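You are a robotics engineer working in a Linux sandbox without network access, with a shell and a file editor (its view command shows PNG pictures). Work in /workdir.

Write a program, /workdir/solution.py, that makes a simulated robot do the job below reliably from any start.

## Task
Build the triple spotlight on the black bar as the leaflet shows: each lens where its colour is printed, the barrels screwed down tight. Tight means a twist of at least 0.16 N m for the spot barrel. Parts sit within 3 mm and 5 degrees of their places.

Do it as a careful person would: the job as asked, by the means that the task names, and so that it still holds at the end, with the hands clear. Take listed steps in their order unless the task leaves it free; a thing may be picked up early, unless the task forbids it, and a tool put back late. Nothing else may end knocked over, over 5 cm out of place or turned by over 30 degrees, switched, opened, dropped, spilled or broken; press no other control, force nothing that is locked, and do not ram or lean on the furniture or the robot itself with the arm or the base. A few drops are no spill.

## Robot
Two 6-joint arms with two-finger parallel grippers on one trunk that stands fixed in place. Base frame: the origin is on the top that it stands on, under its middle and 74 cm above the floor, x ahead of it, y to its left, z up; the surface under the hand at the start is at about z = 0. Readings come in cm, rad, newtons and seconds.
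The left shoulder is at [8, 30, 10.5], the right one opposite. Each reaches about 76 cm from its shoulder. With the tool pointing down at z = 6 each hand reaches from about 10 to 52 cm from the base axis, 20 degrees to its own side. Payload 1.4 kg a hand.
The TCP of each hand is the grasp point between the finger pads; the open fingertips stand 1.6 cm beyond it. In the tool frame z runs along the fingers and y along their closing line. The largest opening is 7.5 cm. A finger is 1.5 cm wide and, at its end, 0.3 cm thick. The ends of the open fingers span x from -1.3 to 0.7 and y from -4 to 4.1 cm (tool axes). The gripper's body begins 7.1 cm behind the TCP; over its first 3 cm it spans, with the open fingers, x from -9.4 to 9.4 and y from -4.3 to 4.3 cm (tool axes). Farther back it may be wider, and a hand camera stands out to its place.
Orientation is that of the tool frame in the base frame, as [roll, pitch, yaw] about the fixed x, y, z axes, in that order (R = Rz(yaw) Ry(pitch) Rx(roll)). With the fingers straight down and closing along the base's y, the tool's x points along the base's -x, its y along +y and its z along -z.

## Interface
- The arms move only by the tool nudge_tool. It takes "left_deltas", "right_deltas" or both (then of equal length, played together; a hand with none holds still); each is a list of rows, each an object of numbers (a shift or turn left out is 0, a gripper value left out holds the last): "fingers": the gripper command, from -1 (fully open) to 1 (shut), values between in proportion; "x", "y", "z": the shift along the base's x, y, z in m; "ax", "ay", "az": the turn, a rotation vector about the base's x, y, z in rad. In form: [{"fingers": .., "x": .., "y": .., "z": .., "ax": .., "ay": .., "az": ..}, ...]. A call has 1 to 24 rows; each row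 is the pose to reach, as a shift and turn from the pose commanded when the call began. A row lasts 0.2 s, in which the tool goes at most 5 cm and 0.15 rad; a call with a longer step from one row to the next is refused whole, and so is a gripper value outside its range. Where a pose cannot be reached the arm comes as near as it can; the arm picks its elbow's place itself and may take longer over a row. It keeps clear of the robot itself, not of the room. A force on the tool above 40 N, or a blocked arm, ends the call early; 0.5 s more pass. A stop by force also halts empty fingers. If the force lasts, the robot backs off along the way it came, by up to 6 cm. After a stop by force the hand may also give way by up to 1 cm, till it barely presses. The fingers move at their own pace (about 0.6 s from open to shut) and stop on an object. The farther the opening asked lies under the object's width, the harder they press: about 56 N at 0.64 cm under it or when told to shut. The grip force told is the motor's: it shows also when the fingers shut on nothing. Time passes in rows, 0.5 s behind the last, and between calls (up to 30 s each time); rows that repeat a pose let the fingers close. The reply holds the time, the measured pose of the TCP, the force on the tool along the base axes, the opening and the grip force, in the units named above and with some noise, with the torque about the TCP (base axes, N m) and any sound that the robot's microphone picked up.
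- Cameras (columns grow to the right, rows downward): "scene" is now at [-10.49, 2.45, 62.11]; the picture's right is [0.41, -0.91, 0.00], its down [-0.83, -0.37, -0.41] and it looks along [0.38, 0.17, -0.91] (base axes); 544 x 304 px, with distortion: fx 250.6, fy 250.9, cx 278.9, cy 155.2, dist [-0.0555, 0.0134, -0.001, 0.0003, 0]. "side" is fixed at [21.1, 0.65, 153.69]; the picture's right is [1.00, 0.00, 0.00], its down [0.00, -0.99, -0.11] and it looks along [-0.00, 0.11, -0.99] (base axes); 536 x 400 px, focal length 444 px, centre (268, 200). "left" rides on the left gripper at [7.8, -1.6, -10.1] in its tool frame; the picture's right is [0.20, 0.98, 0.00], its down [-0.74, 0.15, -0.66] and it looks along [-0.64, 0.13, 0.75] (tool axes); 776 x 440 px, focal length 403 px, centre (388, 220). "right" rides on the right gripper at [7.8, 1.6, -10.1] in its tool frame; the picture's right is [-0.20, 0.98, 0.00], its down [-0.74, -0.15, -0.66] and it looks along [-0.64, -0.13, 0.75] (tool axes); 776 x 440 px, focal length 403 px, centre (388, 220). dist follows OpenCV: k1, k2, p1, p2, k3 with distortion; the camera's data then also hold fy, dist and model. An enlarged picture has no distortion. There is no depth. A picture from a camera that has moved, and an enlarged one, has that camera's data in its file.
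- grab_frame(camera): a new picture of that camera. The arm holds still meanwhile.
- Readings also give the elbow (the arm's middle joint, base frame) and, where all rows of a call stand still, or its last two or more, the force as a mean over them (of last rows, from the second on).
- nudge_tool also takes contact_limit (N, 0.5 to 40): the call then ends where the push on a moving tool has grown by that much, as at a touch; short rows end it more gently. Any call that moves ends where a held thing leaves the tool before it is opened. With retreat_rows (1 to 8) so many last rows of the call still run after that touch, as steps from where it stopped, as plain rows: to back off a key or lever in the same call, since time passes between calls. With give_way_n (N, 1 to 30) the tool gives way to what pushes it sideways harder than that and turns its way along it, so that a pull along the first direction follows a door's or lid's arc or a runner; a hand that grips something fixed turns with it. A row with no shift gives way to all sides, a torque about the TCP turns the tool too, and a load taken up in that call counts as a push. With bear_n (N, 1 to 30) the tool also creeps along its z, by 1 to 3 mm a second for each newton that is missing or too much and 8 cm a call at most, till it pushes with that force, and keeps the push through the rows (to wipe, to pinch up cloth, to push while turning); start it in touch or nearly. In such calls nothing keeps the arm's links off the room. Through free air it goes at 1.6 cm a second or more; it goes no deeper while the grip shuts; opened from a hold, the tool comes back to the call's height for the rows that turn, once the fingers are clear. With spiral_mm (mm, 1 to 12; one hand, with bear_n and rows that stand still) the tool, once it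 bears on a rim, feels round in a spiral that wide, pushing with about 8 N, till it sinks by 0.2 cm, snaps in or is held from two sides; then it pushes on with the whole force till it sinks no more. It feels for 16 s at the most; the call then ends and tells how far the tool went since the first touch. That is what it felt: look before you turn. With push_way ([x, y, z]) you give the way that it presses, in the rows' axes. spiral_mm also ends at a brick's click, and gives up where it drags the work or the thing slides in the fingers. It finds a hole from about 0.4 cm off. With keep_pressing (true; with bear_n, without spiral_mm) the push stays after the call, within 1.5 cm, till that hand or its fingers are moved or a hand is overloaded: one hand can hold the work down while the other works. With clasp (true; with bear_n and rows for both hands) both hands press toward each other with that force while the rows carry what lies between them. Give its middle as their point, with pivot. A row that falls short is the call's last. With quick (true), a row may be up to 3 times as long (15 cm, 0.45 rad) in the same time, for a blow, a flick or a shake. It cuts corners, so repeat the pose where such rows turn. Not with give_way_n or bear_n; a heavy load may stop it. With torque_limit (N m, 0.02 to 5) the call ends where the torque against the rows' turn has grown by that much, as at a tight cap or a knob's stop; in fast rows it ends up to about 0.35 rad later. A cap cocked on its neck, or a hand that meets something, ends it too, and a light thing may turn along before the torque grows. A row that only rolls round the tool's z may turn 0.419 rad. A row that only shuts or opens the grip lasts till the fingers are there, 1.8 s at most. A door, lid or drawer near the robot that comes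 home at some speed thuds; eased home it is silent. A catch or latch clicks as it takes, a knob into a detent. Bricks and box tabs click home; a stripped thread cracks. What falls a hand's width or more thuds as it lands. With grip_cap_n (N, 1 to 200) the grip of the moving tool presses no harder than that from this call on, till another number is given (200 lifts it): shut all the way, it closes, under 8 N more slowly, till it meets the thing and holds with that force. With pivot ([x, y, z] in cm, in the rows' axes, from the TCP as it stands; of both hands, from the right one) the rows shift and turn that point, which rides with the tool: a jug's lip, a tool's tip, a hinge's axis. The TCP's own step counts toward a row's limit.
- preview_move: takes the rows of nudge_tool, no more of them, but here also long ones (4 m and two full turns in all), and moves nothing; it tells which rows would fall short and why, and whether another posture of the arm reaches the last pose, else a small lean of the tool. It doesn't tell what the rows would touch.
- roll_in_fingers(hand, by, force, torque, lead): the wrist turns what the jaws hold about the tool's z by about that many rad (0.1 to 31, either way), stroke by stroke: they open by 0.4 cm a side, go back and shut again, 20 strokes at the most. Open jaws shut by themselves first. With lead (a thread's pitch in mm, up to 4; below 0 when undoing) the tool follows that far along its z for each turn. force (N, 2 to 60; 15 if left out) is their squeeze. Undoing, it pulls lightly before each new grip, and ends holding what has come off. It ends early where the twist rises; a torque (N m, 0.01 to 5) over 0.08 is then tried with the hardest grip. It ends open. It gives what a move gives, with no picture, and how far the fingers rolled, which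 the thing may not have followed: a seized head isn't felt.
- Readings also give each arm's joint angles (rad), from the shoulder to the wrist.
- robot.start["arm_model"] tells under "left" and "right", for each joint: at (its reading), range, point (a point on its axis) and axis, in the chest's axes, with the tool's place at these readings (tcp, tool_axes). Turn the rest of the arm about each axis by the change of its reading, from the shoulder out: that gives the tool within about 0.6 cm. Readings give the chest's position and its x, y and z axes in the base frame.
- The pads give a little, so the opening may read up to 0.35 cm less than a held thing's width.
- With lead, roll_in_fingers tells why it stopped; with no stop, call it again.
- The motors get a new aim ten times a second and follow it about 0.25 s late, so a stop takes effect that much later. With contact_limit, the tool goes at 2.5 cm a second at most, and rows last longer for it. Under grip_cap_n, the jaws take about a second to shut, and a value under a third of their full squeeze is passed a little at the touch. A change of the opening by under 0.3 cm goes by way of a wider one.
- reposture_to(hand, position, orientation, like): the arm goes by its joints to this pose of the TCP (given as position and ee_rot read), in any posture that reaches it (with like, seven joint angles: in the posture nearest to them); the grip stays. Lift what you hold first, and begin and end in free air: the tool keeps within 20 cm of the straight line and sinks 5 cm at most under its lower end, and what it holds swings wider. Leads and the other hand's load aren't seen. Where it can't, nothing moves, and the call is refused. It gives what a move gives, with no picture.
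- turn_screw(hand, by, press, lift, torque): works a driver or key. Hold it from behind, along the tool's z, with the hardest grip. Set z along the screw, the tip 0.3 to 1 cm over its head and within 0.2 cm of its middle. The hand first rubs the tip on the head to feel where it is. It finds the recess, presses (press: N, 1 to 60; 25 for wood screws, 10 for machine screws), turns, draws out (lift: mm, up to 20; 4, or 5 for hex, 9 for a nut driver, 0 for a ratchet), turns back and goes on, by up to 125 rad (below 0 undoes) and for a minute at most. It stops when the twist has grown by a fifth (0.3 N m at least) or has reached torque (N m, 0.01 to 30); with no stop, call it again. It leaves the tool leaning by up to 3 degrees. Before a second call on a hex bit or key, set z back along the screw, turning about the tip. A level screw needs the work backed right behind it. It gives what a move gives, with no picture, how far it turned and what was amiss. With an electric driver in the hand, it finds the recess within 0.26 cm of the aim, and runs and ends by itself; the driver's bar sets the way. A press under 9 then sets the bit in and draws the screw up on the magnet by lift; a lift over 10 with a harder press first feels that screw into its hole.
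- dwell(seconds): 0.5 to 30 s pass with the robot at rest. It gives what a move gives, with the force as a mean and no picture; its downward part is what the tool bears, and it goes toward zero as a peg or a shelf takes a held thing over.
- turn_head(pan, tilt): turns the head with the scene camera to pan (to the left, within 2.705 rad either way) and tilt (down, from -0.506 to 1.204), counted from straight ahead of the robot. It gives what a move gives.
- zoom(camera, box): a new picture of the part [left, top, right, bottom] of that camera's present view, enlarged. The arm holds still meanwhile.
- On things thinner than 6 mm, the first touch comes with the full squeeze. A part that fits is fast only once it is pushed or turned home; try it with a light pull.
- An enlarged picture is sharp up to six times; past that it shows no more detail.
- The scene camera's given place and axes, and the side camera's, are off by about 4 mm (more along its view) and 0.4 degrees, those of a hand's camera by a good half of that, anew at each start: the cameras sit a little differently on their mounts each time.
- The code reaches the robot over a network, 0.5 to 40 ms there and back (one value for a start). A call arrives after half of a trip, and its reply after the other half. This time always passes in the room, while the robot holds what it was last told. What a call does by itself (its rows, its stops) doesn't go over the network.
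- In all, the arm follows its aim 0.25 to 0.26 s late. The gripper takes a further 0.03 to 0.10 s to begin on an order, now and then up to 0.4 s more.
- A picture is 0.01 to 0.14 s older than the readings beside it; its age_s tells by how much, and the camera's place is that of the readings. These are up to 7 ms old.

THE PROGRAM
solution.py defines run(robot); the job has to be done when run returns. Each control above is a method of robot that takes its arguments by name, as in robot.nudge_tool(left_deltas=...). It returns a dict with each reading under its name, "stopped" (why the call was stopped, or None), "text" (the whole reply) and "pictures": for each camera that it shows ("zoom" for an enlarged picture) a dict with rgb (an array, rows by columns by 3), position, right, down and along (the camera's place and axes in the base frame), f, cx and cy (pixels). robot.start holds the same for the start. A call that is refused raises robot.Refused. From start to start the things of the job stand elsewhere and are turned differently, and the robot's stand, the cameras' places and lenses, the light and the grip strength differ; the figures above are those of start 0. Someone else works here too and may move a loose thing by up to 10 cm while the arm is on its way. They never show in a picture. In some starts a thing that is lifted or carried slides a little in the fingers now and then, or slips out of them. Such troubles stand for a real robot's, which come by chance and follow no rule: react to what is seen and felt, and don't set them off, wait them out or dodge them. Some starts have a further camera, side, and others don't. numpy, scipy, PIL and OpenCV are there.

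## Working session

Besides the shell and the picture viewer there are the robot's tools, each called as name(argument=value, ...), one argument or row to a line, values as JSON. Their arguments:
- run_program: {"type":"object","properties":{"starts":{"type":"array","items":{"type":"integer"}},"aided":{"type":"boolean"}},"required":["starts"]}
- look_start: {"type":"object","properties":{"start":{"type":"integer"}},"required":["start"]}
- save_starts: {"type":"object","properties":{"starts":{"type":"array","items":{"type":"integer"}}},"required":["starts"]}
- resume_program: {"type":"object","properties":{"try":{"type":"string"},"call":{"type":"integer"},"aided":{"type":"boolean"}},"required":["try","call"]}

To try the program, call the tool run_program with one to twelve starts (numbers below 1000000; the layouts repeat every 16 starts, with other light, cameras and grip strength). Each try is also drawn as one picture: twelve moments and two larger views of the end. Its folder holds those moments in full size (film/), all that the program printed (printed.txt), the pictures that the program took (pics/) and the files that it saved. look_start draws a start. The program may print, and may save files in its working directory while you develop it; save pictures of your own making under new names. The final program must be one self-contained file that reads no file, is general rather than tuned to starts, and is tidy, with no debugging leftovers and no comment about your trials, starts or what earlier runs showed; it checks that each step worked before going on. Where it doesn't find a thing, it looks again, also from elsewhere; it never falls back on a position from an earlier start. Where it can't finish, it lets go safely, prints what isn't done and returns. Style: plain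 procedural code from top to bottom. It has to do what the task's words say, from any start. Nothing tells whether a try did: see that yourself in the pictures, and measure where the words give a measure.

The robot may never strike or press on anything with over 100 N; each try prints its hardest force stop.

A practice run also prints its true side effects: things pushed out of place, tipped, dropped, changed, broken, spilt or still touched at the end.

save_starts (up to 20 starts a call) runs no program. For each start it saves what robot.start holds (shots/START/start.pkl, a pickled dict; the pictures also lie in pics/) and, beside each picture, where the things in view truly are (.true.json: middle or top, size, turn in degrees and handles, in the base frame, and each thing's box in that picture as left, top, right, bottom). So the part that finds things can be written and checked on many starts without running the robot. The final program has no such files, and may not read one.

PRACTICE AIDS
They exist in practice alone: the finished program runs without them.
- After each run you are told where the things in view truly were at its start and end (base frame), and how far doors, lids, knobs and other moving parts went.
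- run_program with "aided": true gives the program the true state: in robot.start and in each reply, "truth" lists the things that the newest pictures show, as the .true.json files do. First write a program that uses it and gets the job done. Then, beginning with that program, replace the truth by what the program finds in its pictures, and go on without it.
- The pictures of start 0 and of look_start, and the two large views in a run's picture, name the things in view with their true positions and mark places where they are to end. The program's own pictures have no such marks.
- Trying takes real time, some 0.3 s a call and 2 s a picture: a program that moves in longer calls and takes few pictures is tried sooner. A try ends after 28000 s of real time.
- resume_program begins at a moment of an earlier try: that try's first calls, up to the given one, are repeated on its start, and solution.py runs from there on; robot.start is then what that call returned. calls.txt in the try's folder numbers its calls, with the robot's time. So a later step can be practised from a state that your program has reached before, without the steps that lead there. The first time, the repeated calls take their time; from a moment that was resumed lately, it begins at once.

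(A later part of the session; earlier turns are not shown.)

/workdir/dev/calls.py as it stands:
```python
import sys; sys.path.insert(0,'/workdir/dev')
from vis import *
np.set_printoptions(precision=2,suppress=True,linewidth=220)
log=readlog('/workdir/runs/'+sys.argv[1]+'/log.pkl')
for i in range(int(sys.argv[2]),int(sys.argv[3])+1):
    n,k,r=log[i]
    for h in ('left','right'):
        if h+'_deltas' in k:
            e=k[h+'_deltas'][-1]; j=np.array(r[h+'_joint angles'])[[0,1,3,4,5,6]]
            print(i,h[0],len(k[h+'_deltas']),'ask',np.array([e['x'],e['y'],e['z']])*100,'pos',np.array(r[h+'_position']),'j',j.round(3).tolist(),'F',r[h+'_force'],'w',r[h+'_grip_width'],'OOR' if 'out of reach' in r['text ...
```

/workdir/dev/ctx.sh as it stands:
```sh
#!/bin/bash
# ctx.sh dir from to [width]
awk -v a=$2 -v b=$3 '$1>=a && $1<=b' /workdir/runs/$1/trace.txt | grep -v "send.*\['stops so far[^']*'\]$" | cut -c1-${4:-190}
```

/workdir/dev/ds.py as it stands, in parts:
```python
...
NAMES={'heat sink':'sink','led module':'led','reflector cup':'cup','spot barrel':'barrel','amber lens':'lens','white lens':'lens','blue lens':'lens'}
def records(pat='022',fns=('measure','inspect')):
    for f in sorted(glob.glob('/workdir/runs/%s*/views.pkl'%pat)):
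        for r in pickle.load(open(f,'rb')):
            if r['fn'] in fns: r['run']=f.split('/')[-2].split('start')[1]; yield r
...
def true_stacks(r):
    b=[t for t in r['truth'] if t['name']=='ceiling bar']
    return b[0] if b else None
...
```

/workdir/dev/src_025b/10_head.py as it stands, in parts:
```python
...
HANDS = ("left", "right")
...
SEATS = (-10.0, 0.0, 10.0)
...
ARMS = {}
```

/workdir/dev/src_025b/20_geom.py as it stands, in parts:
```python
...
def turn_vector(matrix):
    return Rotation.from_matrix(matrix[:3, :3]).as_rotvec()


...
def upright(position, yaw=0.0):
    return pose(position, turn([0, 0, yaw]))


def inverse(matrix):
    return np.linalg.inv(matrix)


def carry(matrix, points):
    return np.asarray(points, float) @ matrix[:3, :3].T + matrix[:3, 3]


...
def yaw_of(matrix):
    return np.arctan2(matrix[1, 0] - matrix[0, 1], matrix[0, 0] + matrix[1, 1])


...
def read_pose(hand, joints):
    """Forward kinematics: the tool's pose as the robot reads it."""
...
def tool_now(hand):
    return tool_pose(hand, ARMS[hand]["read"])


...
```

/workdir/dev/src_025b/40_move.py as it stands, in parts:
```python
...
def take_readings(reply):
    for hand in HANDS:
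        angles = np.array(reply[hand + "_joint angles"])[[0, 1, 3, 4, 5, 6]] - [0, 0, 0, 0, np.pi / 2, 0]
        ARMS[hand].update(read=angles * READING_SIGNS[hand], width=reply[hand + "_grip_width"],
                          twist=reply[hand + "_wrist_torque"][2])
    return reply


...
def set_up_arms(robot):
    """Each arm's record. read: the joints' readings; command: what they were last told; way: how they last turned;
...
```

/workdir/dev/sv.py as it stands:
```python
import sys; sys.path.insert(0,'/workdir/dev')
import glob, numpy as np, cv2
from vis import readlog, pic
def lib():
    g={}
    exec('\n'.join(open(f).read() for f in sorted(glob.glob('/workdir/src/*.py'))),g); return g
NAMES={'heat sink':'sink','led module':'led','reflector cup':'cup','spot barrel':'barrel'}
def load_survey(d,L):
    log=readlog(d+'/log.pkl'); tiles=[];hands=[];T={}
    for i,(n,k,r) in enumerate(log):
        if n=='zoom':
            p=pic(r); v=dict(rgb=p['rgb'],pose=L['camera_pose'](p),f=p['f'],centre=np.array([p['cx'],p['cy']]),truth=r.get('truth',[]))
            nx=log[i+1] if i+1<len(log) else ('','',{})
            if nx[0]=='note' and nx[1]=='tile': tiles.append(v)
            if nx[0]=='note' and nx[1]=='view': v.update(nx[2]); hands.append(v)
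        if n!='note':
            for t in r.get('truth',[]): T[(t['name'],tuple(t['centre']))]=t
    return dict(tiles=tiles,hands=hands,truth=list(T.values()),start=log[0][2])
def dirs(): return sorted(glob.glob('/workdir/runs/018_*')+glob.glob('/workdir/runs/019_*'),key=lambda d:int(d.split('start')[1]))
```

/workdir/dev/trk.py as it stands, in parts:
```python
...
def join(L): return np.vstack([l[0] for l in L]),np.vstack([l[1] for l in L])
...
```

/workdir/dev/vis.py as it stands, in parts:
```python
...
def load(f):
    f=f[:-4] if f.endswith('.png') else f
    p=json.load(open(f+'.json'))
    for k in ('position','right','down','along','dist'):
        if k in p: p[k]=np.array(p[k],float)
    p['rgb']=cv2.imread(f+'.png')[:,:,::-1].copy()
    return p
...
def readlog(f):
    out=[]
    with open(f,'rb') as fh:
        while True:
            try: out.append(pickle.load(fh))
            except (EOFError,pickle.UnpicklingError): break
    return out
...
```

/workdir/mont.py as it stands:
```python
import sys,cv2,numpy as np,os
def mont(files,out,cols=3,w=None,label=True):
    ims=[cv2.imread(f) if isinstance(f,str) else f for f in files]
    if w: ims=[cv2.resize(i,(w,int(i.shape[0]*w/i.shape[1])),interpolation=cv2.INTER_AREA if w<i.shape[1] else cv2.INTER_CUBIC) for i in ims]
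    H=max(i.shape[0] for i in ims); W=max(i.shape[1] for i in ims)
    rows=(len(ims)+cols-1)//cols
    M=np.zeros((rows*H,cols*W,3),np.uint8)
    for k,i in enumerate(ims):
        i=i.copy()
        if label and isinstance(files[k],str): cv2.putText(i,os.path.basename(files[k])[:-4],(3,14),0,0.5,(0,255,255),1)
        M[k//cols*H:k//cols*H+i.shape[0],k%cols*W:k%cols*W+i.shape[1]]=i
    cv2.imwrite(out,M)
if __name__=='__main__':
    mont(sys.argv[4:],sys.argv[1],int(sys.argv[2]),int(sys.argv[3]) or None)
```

```bash
cd /workdir && python3 mont.py /tmp/m.jpg 2 760 runs/025_start87/o0243.jpg runs/025_start87/o0245.jpg runs/025_start87/o0247.jpg runs/025_start79/o0527.jpg; dev/ctx.sh 025_start87 225 345 200 | cut -c1-200 | head -50; python3 dev/calls.py 025_start79 588 592;  python3 dev/calls.py 025_start79 350 357
```

```text
 225   measure [led 0.85,bar 0.91] rel [-1.2 -0.4  9.   0.9  0.6 -0.4] inhand [-0. -0. -0. -0. -0. -0.] bar [ 1.  -0.4] bias [ -0.4   6.5   1.7 -15.1]
 227   send left {'bear_n': 8, 'spiral_mm': 3, 'push_way': [0, 0, -1]} F [2.7, -0.8, 10.8] M [0.19, 0.08, -0.12]  ['the left tool went since the first touch: [0.01, -0.02, -0.03]']
 228   measure [led 0.64,led 0.84,bar 0.89] rel [-0.2  0.   1.  -0.9  0.3  0.2] inhand [ 0.1  0.  -0.   3.8 -4.  -0.2] bar [-2.5  2.4] bias [ -0.3   6.4   1.7 -15.2]
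 231   inspect [led 0.82,bar 0.89] [-0.8 -0.5  0.2 -0.5  0.1  0. ] bias [ -0.3   6.3   1.5 -15.5]
 232  approach left ('cup', None) at [23.8 24.3] seat 2 spot None cost 0.3 tilt 0 head 0.39->0.79  t=426 real=912
 235   sight_part True [cup 0.95] change [ 3.3  0.5  0.   0.  -0.   0. ] bias [-2.2  6.   1.4 -2.3]
 235  approach True
 235  pick_up 
 237   sight_part True [cup 0.98,cup 0.98] change [ 0.3  1.4 -0.  -0.  -0.   0. ] bias [-1.9  5.6  1.4 -1.5]
 239   sight_part True [cup 0.99] change [ 0.2  0.5 -0.   0.  -0.   0. ] bias [-1.9  5.6  1.4 -1.9]
 240   grip True 4.33
 241  mount 
 243   measure [cup 0.90,bar 0.59,bar 0.60] rel [-1.6 -6.9 38.9  4.2  3.7  0.4] inhand [ 0.4 -0.9 -0.2 -0.  -0.1 -0. ] bar [5.5 6.6] bias [-3.3 11.   2.  -2.7]
 245   measure [cup 0.95,bar 0.61] rel [-4.5 -1.1 18.8  0.5 -0.8 -0.1] inhand [-0. -0. -0. -0. -0. -0.] bar [ 5.2 -5. ] bias [-2.9 10.9  1.8 -0.7]
 247    !! measure a sighting does not fit the left arm's readings [cup 0.97,bar 0.53,bar 0.57]
 247   !! mount a sighting does not fit the left arm's readings []
 247  withdraw 
 252  survey 
 275  survey [bar 0.87] ['blue', 'white', 'amber'] [371.3 -10.4  -0.    0.    0.   75.5] [('barrel', 22, 6), ('barrel', 33, -30), ('lens', 37, -39), ('lens', 20, -23), ('lens', 47, -32), ('cup', 41, 2
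 275  set_down 
 279   sink_by 0.50 went 0.58 F [0.3, -1.1, 1.2]
 280   sink_by 0.50 went 0.39 F [-0.3, -0.7, 1.0]
 281   sink_by 0.50 went 0.55 F [0.2, -0.9, 0.9]
 282   sink_by 0.50 went 0.17 F [-0.1, -1.9, 6.8]
 283   sink_by 0.50 went 0.06 F [2.6, -2.0, 13.5]
 286  approach left ('cup', None) at [23.9 18.2] seat 2 spot None cost 0.2 tilt 0 head 5.76->11.13  t=507 real=1094
 289   sight_part True [cup 0.99] change [ 1.2  0.9  0.   0.  -0.  -0. ] bias [-1.   6.3  1.8 -1.8]
 289  approach True
 289  pick_up 
 291   sight_part True [barrel 0.87,cup 0.97,cup 0.99] change [-0.6 -3.   0.  -0.   0.  -0. ] bias [-0.6  6.2  1.8 -1.2]
 293   sight_part True [cup 1.00] change [ 0.1 -0.3 -0.  -0.   0.  -0. ] bias [-0.5  6.2  1.8 -1.5]
 294   grip True 4.32
 295  mount 
 297   measure [cup 0.91,bar 0.77] rel [-16.8  13.8  36.3   1.   -0.4   1.1] inhand [-1.1 -0.7 -0.1  0.1  0.  -0. ] bar [-19.5  -5.1] bias [ 0.6  5.1  2.2 -4.7]
 299   measure [cup 0.89,bar 0.85] rel [-0.   6.2 16.   0.4  0.5 -0. ] inhand [-0. -0.  0.  0.  0.  0.] bar [-1.9  1.4] bias [ 0.5  5.6  2.1 -3.9]
 301   measure [cup 0.95,bar 0.94] rel [ 0.4  1.2  8.8 -0.3  0.9 -0. ] inhand [-0.2  0.   0.1 -0.1  0.2 -0. ] bar [-1.3  0.3] bias [ 0.7  5.7  2.1 -3.5]
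 303   measure [cup 0.92,bar 0.93] rel [ 0.9  0.   9.8 -0.3 -0.2  0.2] inhand [-0.1  0.   0.1 -0.   0.1 -0. ] bar [0.4 0.3] bias [ 0.9  5.6  2.1 -3.2]
 305   measure [cup 0.95,bar 0.97] rel [-0.4 -0.9  2.7 -0.7  0.5  0.2] inhand [ 0. -0. -0. -0.  0.  0.] bar [-0.1 -0.4] bias [ 0.9  5.7  2.1 -4.1]
 307   measure [cup 0.91,bar 0.91] rel [ 1.7  0.8 11.8 -0.4  0.1  0.2] inhand [-0.1  0.   0.1  0.   0.  -0. ] bar [-0.3  0. ] bias [ 0.8  5.9  2.1 -3.9]
 308   sink_by 1.33 went 1.16 F [1.5, -0.8, 4.8]
 309   measure [cup 0.95,bar 0.96] rel [ 0.7  0.5 -0.4 -0.3  0.2  0.2] inhand [-0.  0.  0.  0.  0. -0.] bar [ 0.1 -0.5] bias [ 1.   5.5  2.1 -4. ]
 312   inspect [cup 0.91,bar 0.94] [ 0.8  0.9 -0.3  0.9 -0.4  0.2] bias [ 1.   5.4  2.4 -4.3]
 313  approach left ('cup', None) at [41.3 28.4] seat 1 spot None cost 0.6 tilt 0 head 0.00->3.53  t=554 real=1198
 316   sight_part True [cup 1.00] change [-1.1 -1.6  0.   0.  -0.  -0. ] bias [-0.7  6.6  2.3 -1.2]
 316  approach True
 316  pick_up 
 318   sight_part True [cup 0.99,cup 0.94,cup 0.98] change [ 0.8 -0.9  0.   0.   0.   0. ] bias [-0.9  6.4  2.3 -0.5]
 320   sight_part True [cup 0.97] change [-0.  0. -0. -0.  0.  0.] bias [-0.9  6.3  2.3 -0.4]
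 322   sight_part True [cup 0.97] change [ 0.  -0.2 -0.   0.  -0.  -0. ] bias [-0.9  6.3  2.3 -0.2]
 323   grip True 4.3
588 l 6 ask [0.13 0.07 4.06] pos [22.38 41.58  6.59] j [-0.515, -0.571, 2.492, 0.813, 1.895, 0.913] F [1.4, -0.9, -2.6] w 4.3  
589 l 24 ask [ 18.48 -20.27  14.73] pos [41.3  21.67 22.24] j [0.208, 0.138, 1.309, 1.222, 1.56, 0.157] F [-2.8, 1.5, -3.8] w 4.3  
590 l 24 ask [ -9.14 -39.67  -9.71] pos [ 32.67 -19.73  14.38] j [1.016, 0.906, 0.522, 1.141, 1.189, -0.709] F [-13.0, 21.9, -4.4] w 4.3  
591 l 1 ask [0. 0. 0.] pos [ 32.15 -18.77  11.36] j [1.014, 0.927, 0.571, 1.162, 1.189, -0.707] F [-0.1, -0.3, 2.3] w 4.3  stopped in row 1 (left hand): the force on the tool passed its limit at 40 N (the readings are from after the stop); the commanded pose is now the measured one
592 l 2 ask [0. 0. 0.] pos [ 32.29 -18.97  11.08] j [1.014, 0.946, 0.546, 1.168, 1.189, -0.707] F [3.5, -5.4, 1.6] w 4.3  
350 l 6 ask [0.23 0.08 4.84] pos [46.85 42.6   5.81] j [-0.323, 0.293, 1.808, 0.482, 1.503, -0.017] F [1.4, 0.3, -1.3] w 4.3  
351 l 24 ask [-21.47 -53.16   9.78] pos [ 25.58 -10.21  17.46] j [1.108, 0.297, 1.36, 0.88, 1.567, 0.089] F [0.8, -1.6, 2.3] w 4.3  
352 l 13 ask [  5.29 -10.01  -4.59] pos [ 30.82 -20.37  13.85] j [1.103, 0.887, 0.562, 1.087, 1.562, 0.093] F [-3.2, 6.1, -2.1] w 4.3  
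354 l 2 ask [-0.    0.33  1.34] pos [ 30.81 -20.3   15.28] j [1.103, 0.892, 0.501, 1.124, 1.566, 0.093] F [-1.8, 3.7, -2.3] w 4.3  
355 l 4 ask [-0.14 -0.22  3.61] pos [ 30.09 -19.13  14.09] j [1.108, 0.906, 0.494, 1.192, 1.574, 0.094] F [-11.2, 23.1, -14.3] w 4.3  
356 r 2 ask [ 0.21 -0.09 -0.08] pos [ 15.25 -45.93  16.91] j [-1.061, -0.209, 1.827, 1.459, 1.552, -0.002] F [0.8, 0.4, 0.5] w 6.18  stopped in row 2 (left hand): the arm was blocked; the commanded pose is now the measured one
357 r 3 ask [0. 0. 0.] pos [ 15.25 -45.93  16.91] j [-1.061, -0.209, 1.827, 1.459, 1.552, -0.002] F [-1.0, 0.1, 0.2] w 6.18  
```

View /tmp/m.jpg

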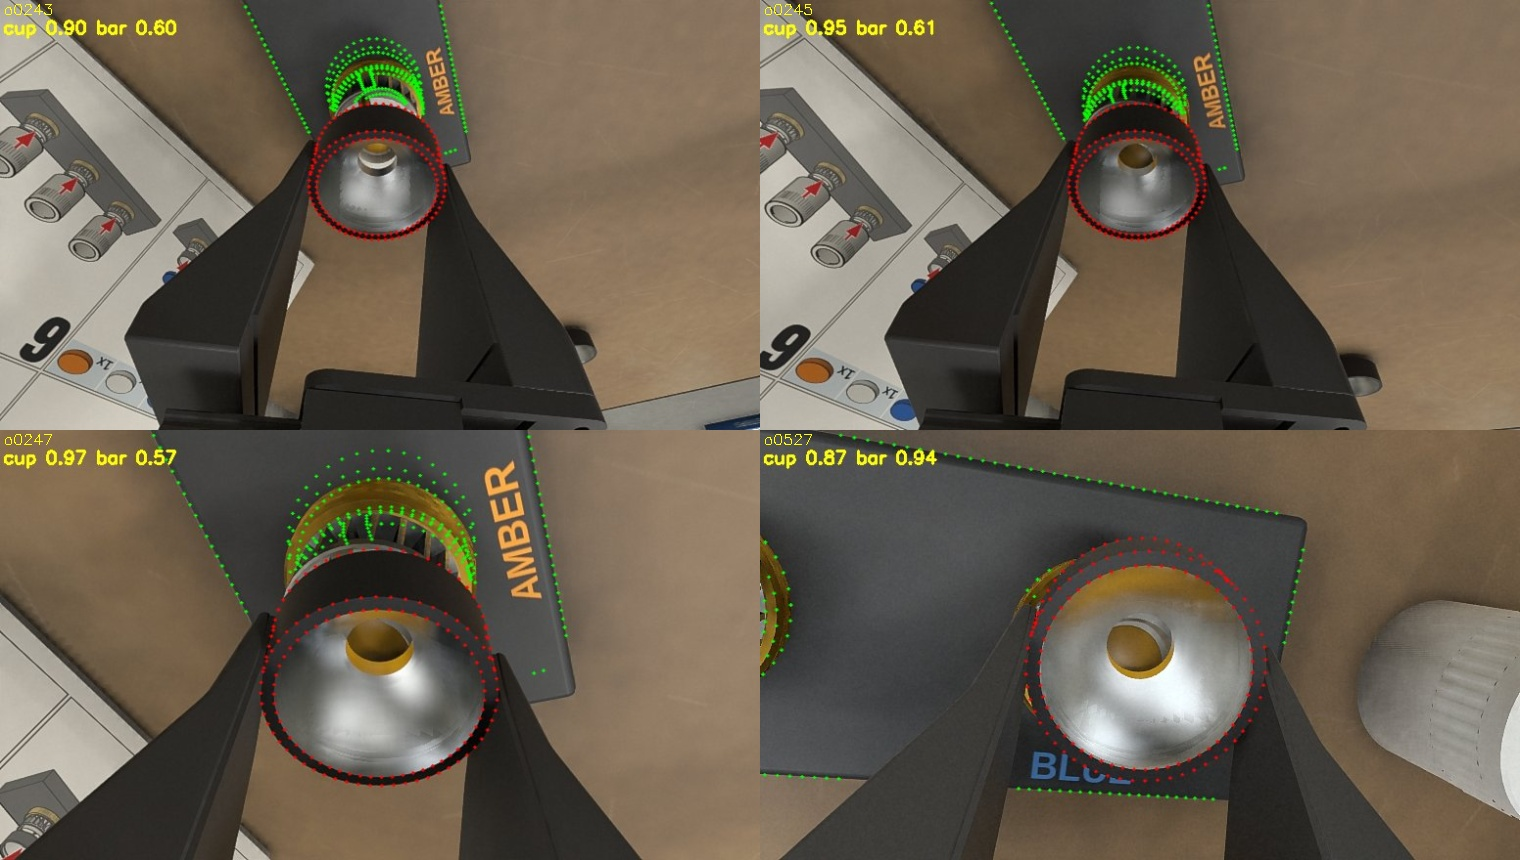

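```bash
cd /workdir && cat /tmp/rp1.txt /tmp/rp2.txt; cat > dev/e1.py <<'E'
"""Collects (joints, true tool pose) pairs from replayed runs."""
from ds import *
L=lib(); globals().update(L)
out={}
for pat in ('022','024','025'):
  for r in records(pat,('sight_part','measure')):
    a=r['args']; h=r['hand']; ARMS.clear(); ARMS.update(r['arms']); A=ARMS[h]; T=tool_now(h)
    if r['fn']=='sight_part':
        fine=a.get('reach',9)<0.5 or (isinstance(a.get('doubt'),tuple) and a['doubt'][0]<0.3)
        if not fine or r['caller']=='look': continue
        p=a['thing']['pose'][:3,3]; ts=[t for t in r['truth'] if NAMES.get(t['name'])==a['thing']['kind'] and np.hypot(*(t['centre'][:2]-p[:2]))<4.5]
        if len(ts)!=1 or p[2]>1: continue
        d=ts[0]['centre'][:2]-p[:2]; dyaw=np.nan
    else:
        b=true_stacks(r)
        if a['doubt'][0]>0.3 or not b: continue
        W=r['world']['bar']; yaw=np.radians(b['yaw']); yaw+=np.pi*np.round((yaw_of(W)-yaw)/np.pi)
        d=(carry(upright((*b['centre'][:2],0),yaw),(SEATS[a['seat']],0,0))-carry(W,(SEATS[a['seat']],0,0)))[:2]; dyaw=yaw-yaw_of(W)
    T=T.copy(); T[:2,3]+=d
    out.setdefault((r['run'],h),dict(sh=A['shoulder'],rows=[]))['rows'].append(dict(n=r['n'],j=A['read'].copy(),T=T,bar=r['fn']=='measure',held=bool(A['held'])))
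pickle.dump(out,open('/tmp/e1.pkl','wb')); print(len(out),sum(len(v['rows']) for v in out.values()))
E
cd dev && python3 e1.py; cat > e2.py <<'E'
from ds import *
L=lib(); globals().update(L); np.set_printoptions(precision=1,suppress=True,linewidth=200)
D=pickle.load(open('/tmp/e1.pkl','rb'))
def thin(rows):
    keep=[]
    for r in rows:
        if keep and np.abs(keep[-1]['j']-r['j']).max()<0.12: keep[-1]=r
        else: keep.append(r)
    return keep
def err(h,r,d=0):
    P=read_pose(h,r['j']+d); return np.r_[(r['T']-P)[:3,3],turn_vector(r['T']@inverse(P))]
def jac(h,r):
    P=read_pose(h,r['j']); return np.array([np.r_[(read_pose(h,r['j']+1e-4*e)-P)[:3,3],turn_vector(read_pose(h,r['j']+1e-4*e)@inverse(P))] for e in np.eye(6)]).T/1e-4
if __name__=='__main__':
  S=np.array([10,10,10,57.3,57.3,57.3]); allr=[]
  for (run,h),v in D.items():
    rows=thin(v['rows']); ARMS[h]=dict(shoulder=v['sh'])
    if len(rows)<8: continue
    W=np.array([1/.2,1/.2,1/.15,1/.008,1/.008,1/.03])
    d=np.zeros(6)
    for it in range(3):
        E=np.array([err(h,r,d) for r in rows]); J=np.array([jac(h,r) for r in rows])
        d+=np.linalg.lstsq((J*W[:,None]).reshape(-1,6),(E*W).ravel(),rcond=None)[0]
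    E0=np.array([err(h,r) for r in rows]); E=np.array([err(h,r,d) for r in rows]); allr.append(E)
    print(run,h[0],len(rows),'raw sd',E0.std(0)*S,'offs',np.degrees(d),'res',np.sqrt((E**2).mean(0))*S)
  print(np.sqrt((np.vstack(allr)**2).mean(0))*S)
E
python3 e2.py
```

```text
Traceback (most recent call last):
  File "/workdir/dev/e1.py", line 16, in <module>
    if a['doubt'][0]>0.3 or not b: continue
       ~^^^^^^^^^
KeyError: 'doubt'
Traceback (most recent call last):
  File "/workdir/dev/e2.py", line 3, in <module>
    D=pickle.load(open('/tmp/e1.pkl','rb'))
                  ~~~~^^^^^^^^^^^^^^^^^^^^
FileNotFoundError: [Errno 2] No such file or directory: '/tmp/e1.pkl'
```

```bash
cd /workdir/dev && sed -i "s/for pat in ('022','024','025')/for pat in ('024','025')/" e1.py && python3 e1.py && python3 e2.py; cat /tmp/rp1.txt /tmp/rp2.txt
```

```text
24 1329
64 l 24 raw sd [2.6 8.3 2.  2.8 1.4 0.7] offs [-0.   1.3 -0.8  2.2 -0.5  2.5] res [6.7 4.  2.4 1.1 1.1 0.9]
64 r 9 raw sd [3.6 3.  3.2 1.1 1.  0.7] offs [ 1.2 -1.2  2.2 -3.3  0.3  2.3] res [4.3 3.8 4.3 1.1 1.  0.7]
66 l 20 raw sd [1.8 3.6 3.2 1.4 1.3 0.4] offs [-0.5  1.1 -1.   1.6 -1.7  0.9] res [2.3 3.3 2.1 0.8 0.5 0.4]
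66 r 15 raw sd [2.3 2.6 2.8 1.1 0.6 0.8] offs [-0.6  1.3 -1.3  1.6 -0.2 -0.7] res [1.6 2.2 2.  0.5 0.6 0.9]
68 l 8 raw sd [2.4 1.7 3.  0.7 0.7 0.4] offs [ 0.5  1.4 -1.   1.8 -0.2 -0.3] res [2.3 2.  2.4 0.3 0.4 0.5]
68 r 25 raw sd [3.4 5.5 4.7 2.1 1.  0.5] offs [-0.3  1.8 -1.3  2.   1.  -0.8] res [3.5 4.6 3.5 1.2 1.  1. ]
70 r 20 raw sd [1.1 1.5 2.4 1.4 1.  0.4] offs [-0.9 -0.2  0.9 -0.6 -2.1 -0.8] res [1.1 1.  2.5 1.  0.6 0.3]
70 l 11 raw sd [1.6 1.8 1.8 0.7 0.7 0.4] offs [-0.6 -0.8  1.3 -1.6 -0.   0.2] res [1.9 1.6 1.9 0.9 0.9 0.9]
71 l 28 raw sd [ 5.7 17.   3.9  4.5  2.4  0.7] offs [ 1.1  3.1 -3.1  5.8  0.1 -1.9] res [10.7  9.4  4.   1.2  2.1  1.3]
71 r 11 raw sd [2.3 6.4 2.5 1.7 1.  0.4] offs [ 0.7 -1.6  2.1 -3.1  0.5 -1.3] res [4.7 4.4 3.8 1.9 1.3 2.5]
72 l 12 raw sd [2.7 3.1 2.3 0.5 0.9 1. ] offs [-0.3 -0.1  0.7 -0.6 -0.8 -3.8] res [2.4 2.  2.6 0.6 0.9 1. ]
72 r 22 raw sd [2.1 3.3 1.8 0.6 0.8 0.8] offs [ 0.4 -1.4  2.1 -2.7  0.1  2.3] res [3.7 3.3 3.3 0.6 0.9 0.8]
73 l 22 raw sd [1.9 1.5 2.5 0.7 0.5 0.4] offs [-0.4 -0.5  0.9 -1.2 -0.4 -1.6] res [2.1 1.7 2.8 1.  0.9 0.4]
73 r 13 raw sd [1.9 6.6 3.6 1.6 1.  1.2] offs [ 1.2 -1.9  2.5 -3.6  0.1 -3.9] res [4.6 4.5 4.  0.4 0.6 1.6]
74 l 13 raw sd [4.  7.6 4.4 2.4 1.4 0.3] offs [ 0.9  2.1 -2.1  3.6  0.4  1.3] res [5.7 5.6 2.9 0.8 0.9 0.4]
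74 r 19 raw sd [2.4 2.9 1.4 1.6 1.  1.3] offs [ 0.1  0.8 -0.8  1.   0.4 -3.5] res [2.2 2.4 1.5 1.3 1.  1.3]
76 l 21 raw sd [2.2 4.4 2.  1.1 1.  0.3] offs [-0.4 -1.6  2.2 -2.8  0.4  0.1] res [3.6 3.9 1.7 0.4 0.8 0.7]
76 r 10 raw sd [3.9 3.8 3.  1.4 0.5 1.4] offs [-1.3  2.2 -2.4  3.3 -1.2 -4.8] res [2.1 3.7 2.  0.5 0.4 1.4]
77 r 26 raw sd [3.7 6.2 2.1 1.7 1.  0.6] offs [-0.2  1.1 -0.9  1.7  0.7 -2.2] res [4.8 4.6 1.7 0.7 0.7 0.7]
78 l 9 raw sd [1.5 3.1 2.3 1.  0.7 0.6] offs [-0.2  0.7 -0.3  0.7 -0.7  0.8] res [1.7 2.5 1.8 0.7 0.6 0.7]
78 r 25 raw sd [ 8.7 10.4  2.9  2.6  2.2  1.2] offs [-0.6  2.2 -1.9  3.6  2.1 -4. ] res [9.2 8.4 3.4 0.9 0.4 1.4]
[5.1 4.7 2.8 0.9 1.  1. ]
```

```bash
cd /workdir/dev && cat /tmp/rp1.txt /tmp/rp2.txt; cat > e3.py <<'E'
"""Sequential prediction of the arm's error at a new posture from the earlier ones."""
from ds import *
import re,os
from vis import readlog
L=lib(); globals().update(L); np.set_printoptions(precision=1,suppress=True,linewidth=200)
if not os.path.exists('/tmp/e3.pkl'):
    D={}
    for d in sorted(glob.glob('/workdir/runs/02[45]*')):
        log=[x for x in readlog(d+'/log.pkl') if x[0]!='note']
        class R: start=log[0][2]
        set_up_arms(R); last={}; J={}
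        for i,(n,k,r) in enumerate(log):
            if 'left_joint angles' in r: take_readings(r)
            if n=='zoom' and k['camera'] in HANDS: J[i]=(k['camera'],ARMS[k['camera']]['read'].copy(),read_pose(k['camera'],ARMS[k['camera']]['read']),ARMS[k['camera']]['shoulder'])
        for l in open(d+'/trace.txt'):
            m=re.match(r'\s*(\d+)\s+(sight_part True|measure).*bias \[(.*)\]',l)
            if m and int(m[1]) in J:
                h,j,T,sh=J[int(m[1])]; D.setdefault((d[-2:],h),[]).append(dict(n=int(m[1]),j=j,p=T[:3,3]-sh,R=T[:3,:3],b=np.array(m[3].split(),float),bar=m[2]=='measure'))
    pickle.dump(D,open('/tmp/e3.pkl','wb'))
D=pickle.load(open('/tmp/e3.pkl','rb'))
def visits(rows):
    V=[]
    for r in rows:
        if V and np.linalg.norm((V[-1]['p']-r['p'])[:2])<7.5 and V[-1]['bar']==r['bar']: V[-1]=r
        else: V.append(r)
    return V
def rad(r): return np.hypot(*r['p'][:2])
def pitch(r): return r['j'][1:4].sum()-np.pi
def ridge(f,lam):
    def p(past,r):
        X=np.array([[1,*f(q)] for q in past]); Y=np.array([q['b'] for q in past]); 
        return np.r_[1,f(r)]@np.linalg.solve(X.T@X+np.diag([1e-3]+[lam]*(X.shape[1]-1)),X.T@Y)
    return p
def kern(s):
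    def p(past,r):
        w=np.array([1/(1+(np.linalg.norm(q['p'][:2]-r['p'][:2])/s)**2)**2 for q in past]); return w@np.array([q['b'] for q in past])/w.sum()
    return p
M={'last':lambda past,r:past[-1]['b'],'mean':lambda past,r:np.mean([q['b'] for q in past],0),
 'radius':ridge(lambda q:[(rad(q)-35)/10],0.5),'rad+pitch':ridge(lambda q:[(rad(q)-35)/10,pitch(q)*3],0.5),
 'xy':ridge(lambda q:[(rad(q)-35)/10,q['j'][0]],0.5),
 'joints':ridge(lambda q:[*(q['j'][:3]*2),q['j'][3],np.sin(q['j'][5]),np.cos(q['j'][5])],1),'kern':kern(6)}
for name,f in M.items():
    E=np.array([V[i]['b']-f(V[:i],V[i]) for V in map(visits,D.values()) for i in range(1,len(V))])
    print('%-10s'%name,len(E),'rms',np.sqrt((E**2).mean(0)),'99%',np.percentile(np.abs(E),99,axis=0),'max',np.abs(E).max(0))
for k in (('79','left'),('87','left'),('71','left')):
    print(k,' '.join('%.0f/%.0f'%(rad(v),v['b'][3]) for v in visits(D[k])))
E
python3 e3.py
```

```text
last       726 rms [1.4 1.2 0.7 4.7] 99% [ 4.1  4.1  2.9 15.7] max [11.4  5.3  5.1 29.4]
mean       726 rms [1.1 0.9 0.8 3.5] 99% [ 2.7  2.9  2.9 10.5] max [10.8  5.3  5.1 16.9]
radius     726 rms [1.1 0.9 0.9 3.3] 99% [ 3.2  3.1  3.4 10. ] max [11.1  5.3  5.1 17.8]
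rad+pitch  726 rms [1.1 0.9 0.9 3.2] 99% [3.3 3.2 3.4 9.3] max [11.1  5.3  5.1 20.3]
xy         726 rms [1.  0.9 0.9 3. ] 99% [2.8 3.3 3.3 8.3] max [11.2  5.3  5.1 18.2]
joints     726 rms [0.9 0.9 0.9 3.1] 99% [3.  3.2 3.3 9.4] max [11.1  5.3  5.1 18.5]
kern       726 rms [1.  0.9 0.9 2.8] 99% [3.  2.9 3.1 8.1] max [11.6  5.3  5.1 18.1]
('79', 'left') 24/-3 39/-9 42/-2 47/-13 31/-6 28/-6 39/-9 34/-4 47/-16 27/-2 39/-9 29/-3 39/-6 37/-4 47/-15 43/-15 21/8 55/-21 20/-12
('87', 'left') 21/-3 41/-4 21/-5 45/-7 28/-2 51/-11 39/-2 41/-2 41/-3 42/-1 45/-7 20/-10 51/-15 19/-2 40/-1 22/-2 41/-4 37/-0 45/-9 34/-9 51/-16 23/3 51/-11 53/-12 38/-7 42/-13 41/-4 30/-9 41/-9 41/-3 45/-6
('71', 'left') 21/-1 41/-3 21/-3 46/-7 28/-2 51/-11 39/-3 41/-2 41/-4 42/-3 18/-4 33/-2 45/-6 18/-6 23/-6 45/-7 34/-0 45/-8 19/2 51/-15 36/0 41/-7 52/-21 42/-13 41/-3 28/-2 41/-5 30/-2 41/-4 20/-6 40/-4 41/-5 25/-2 37/-10
```

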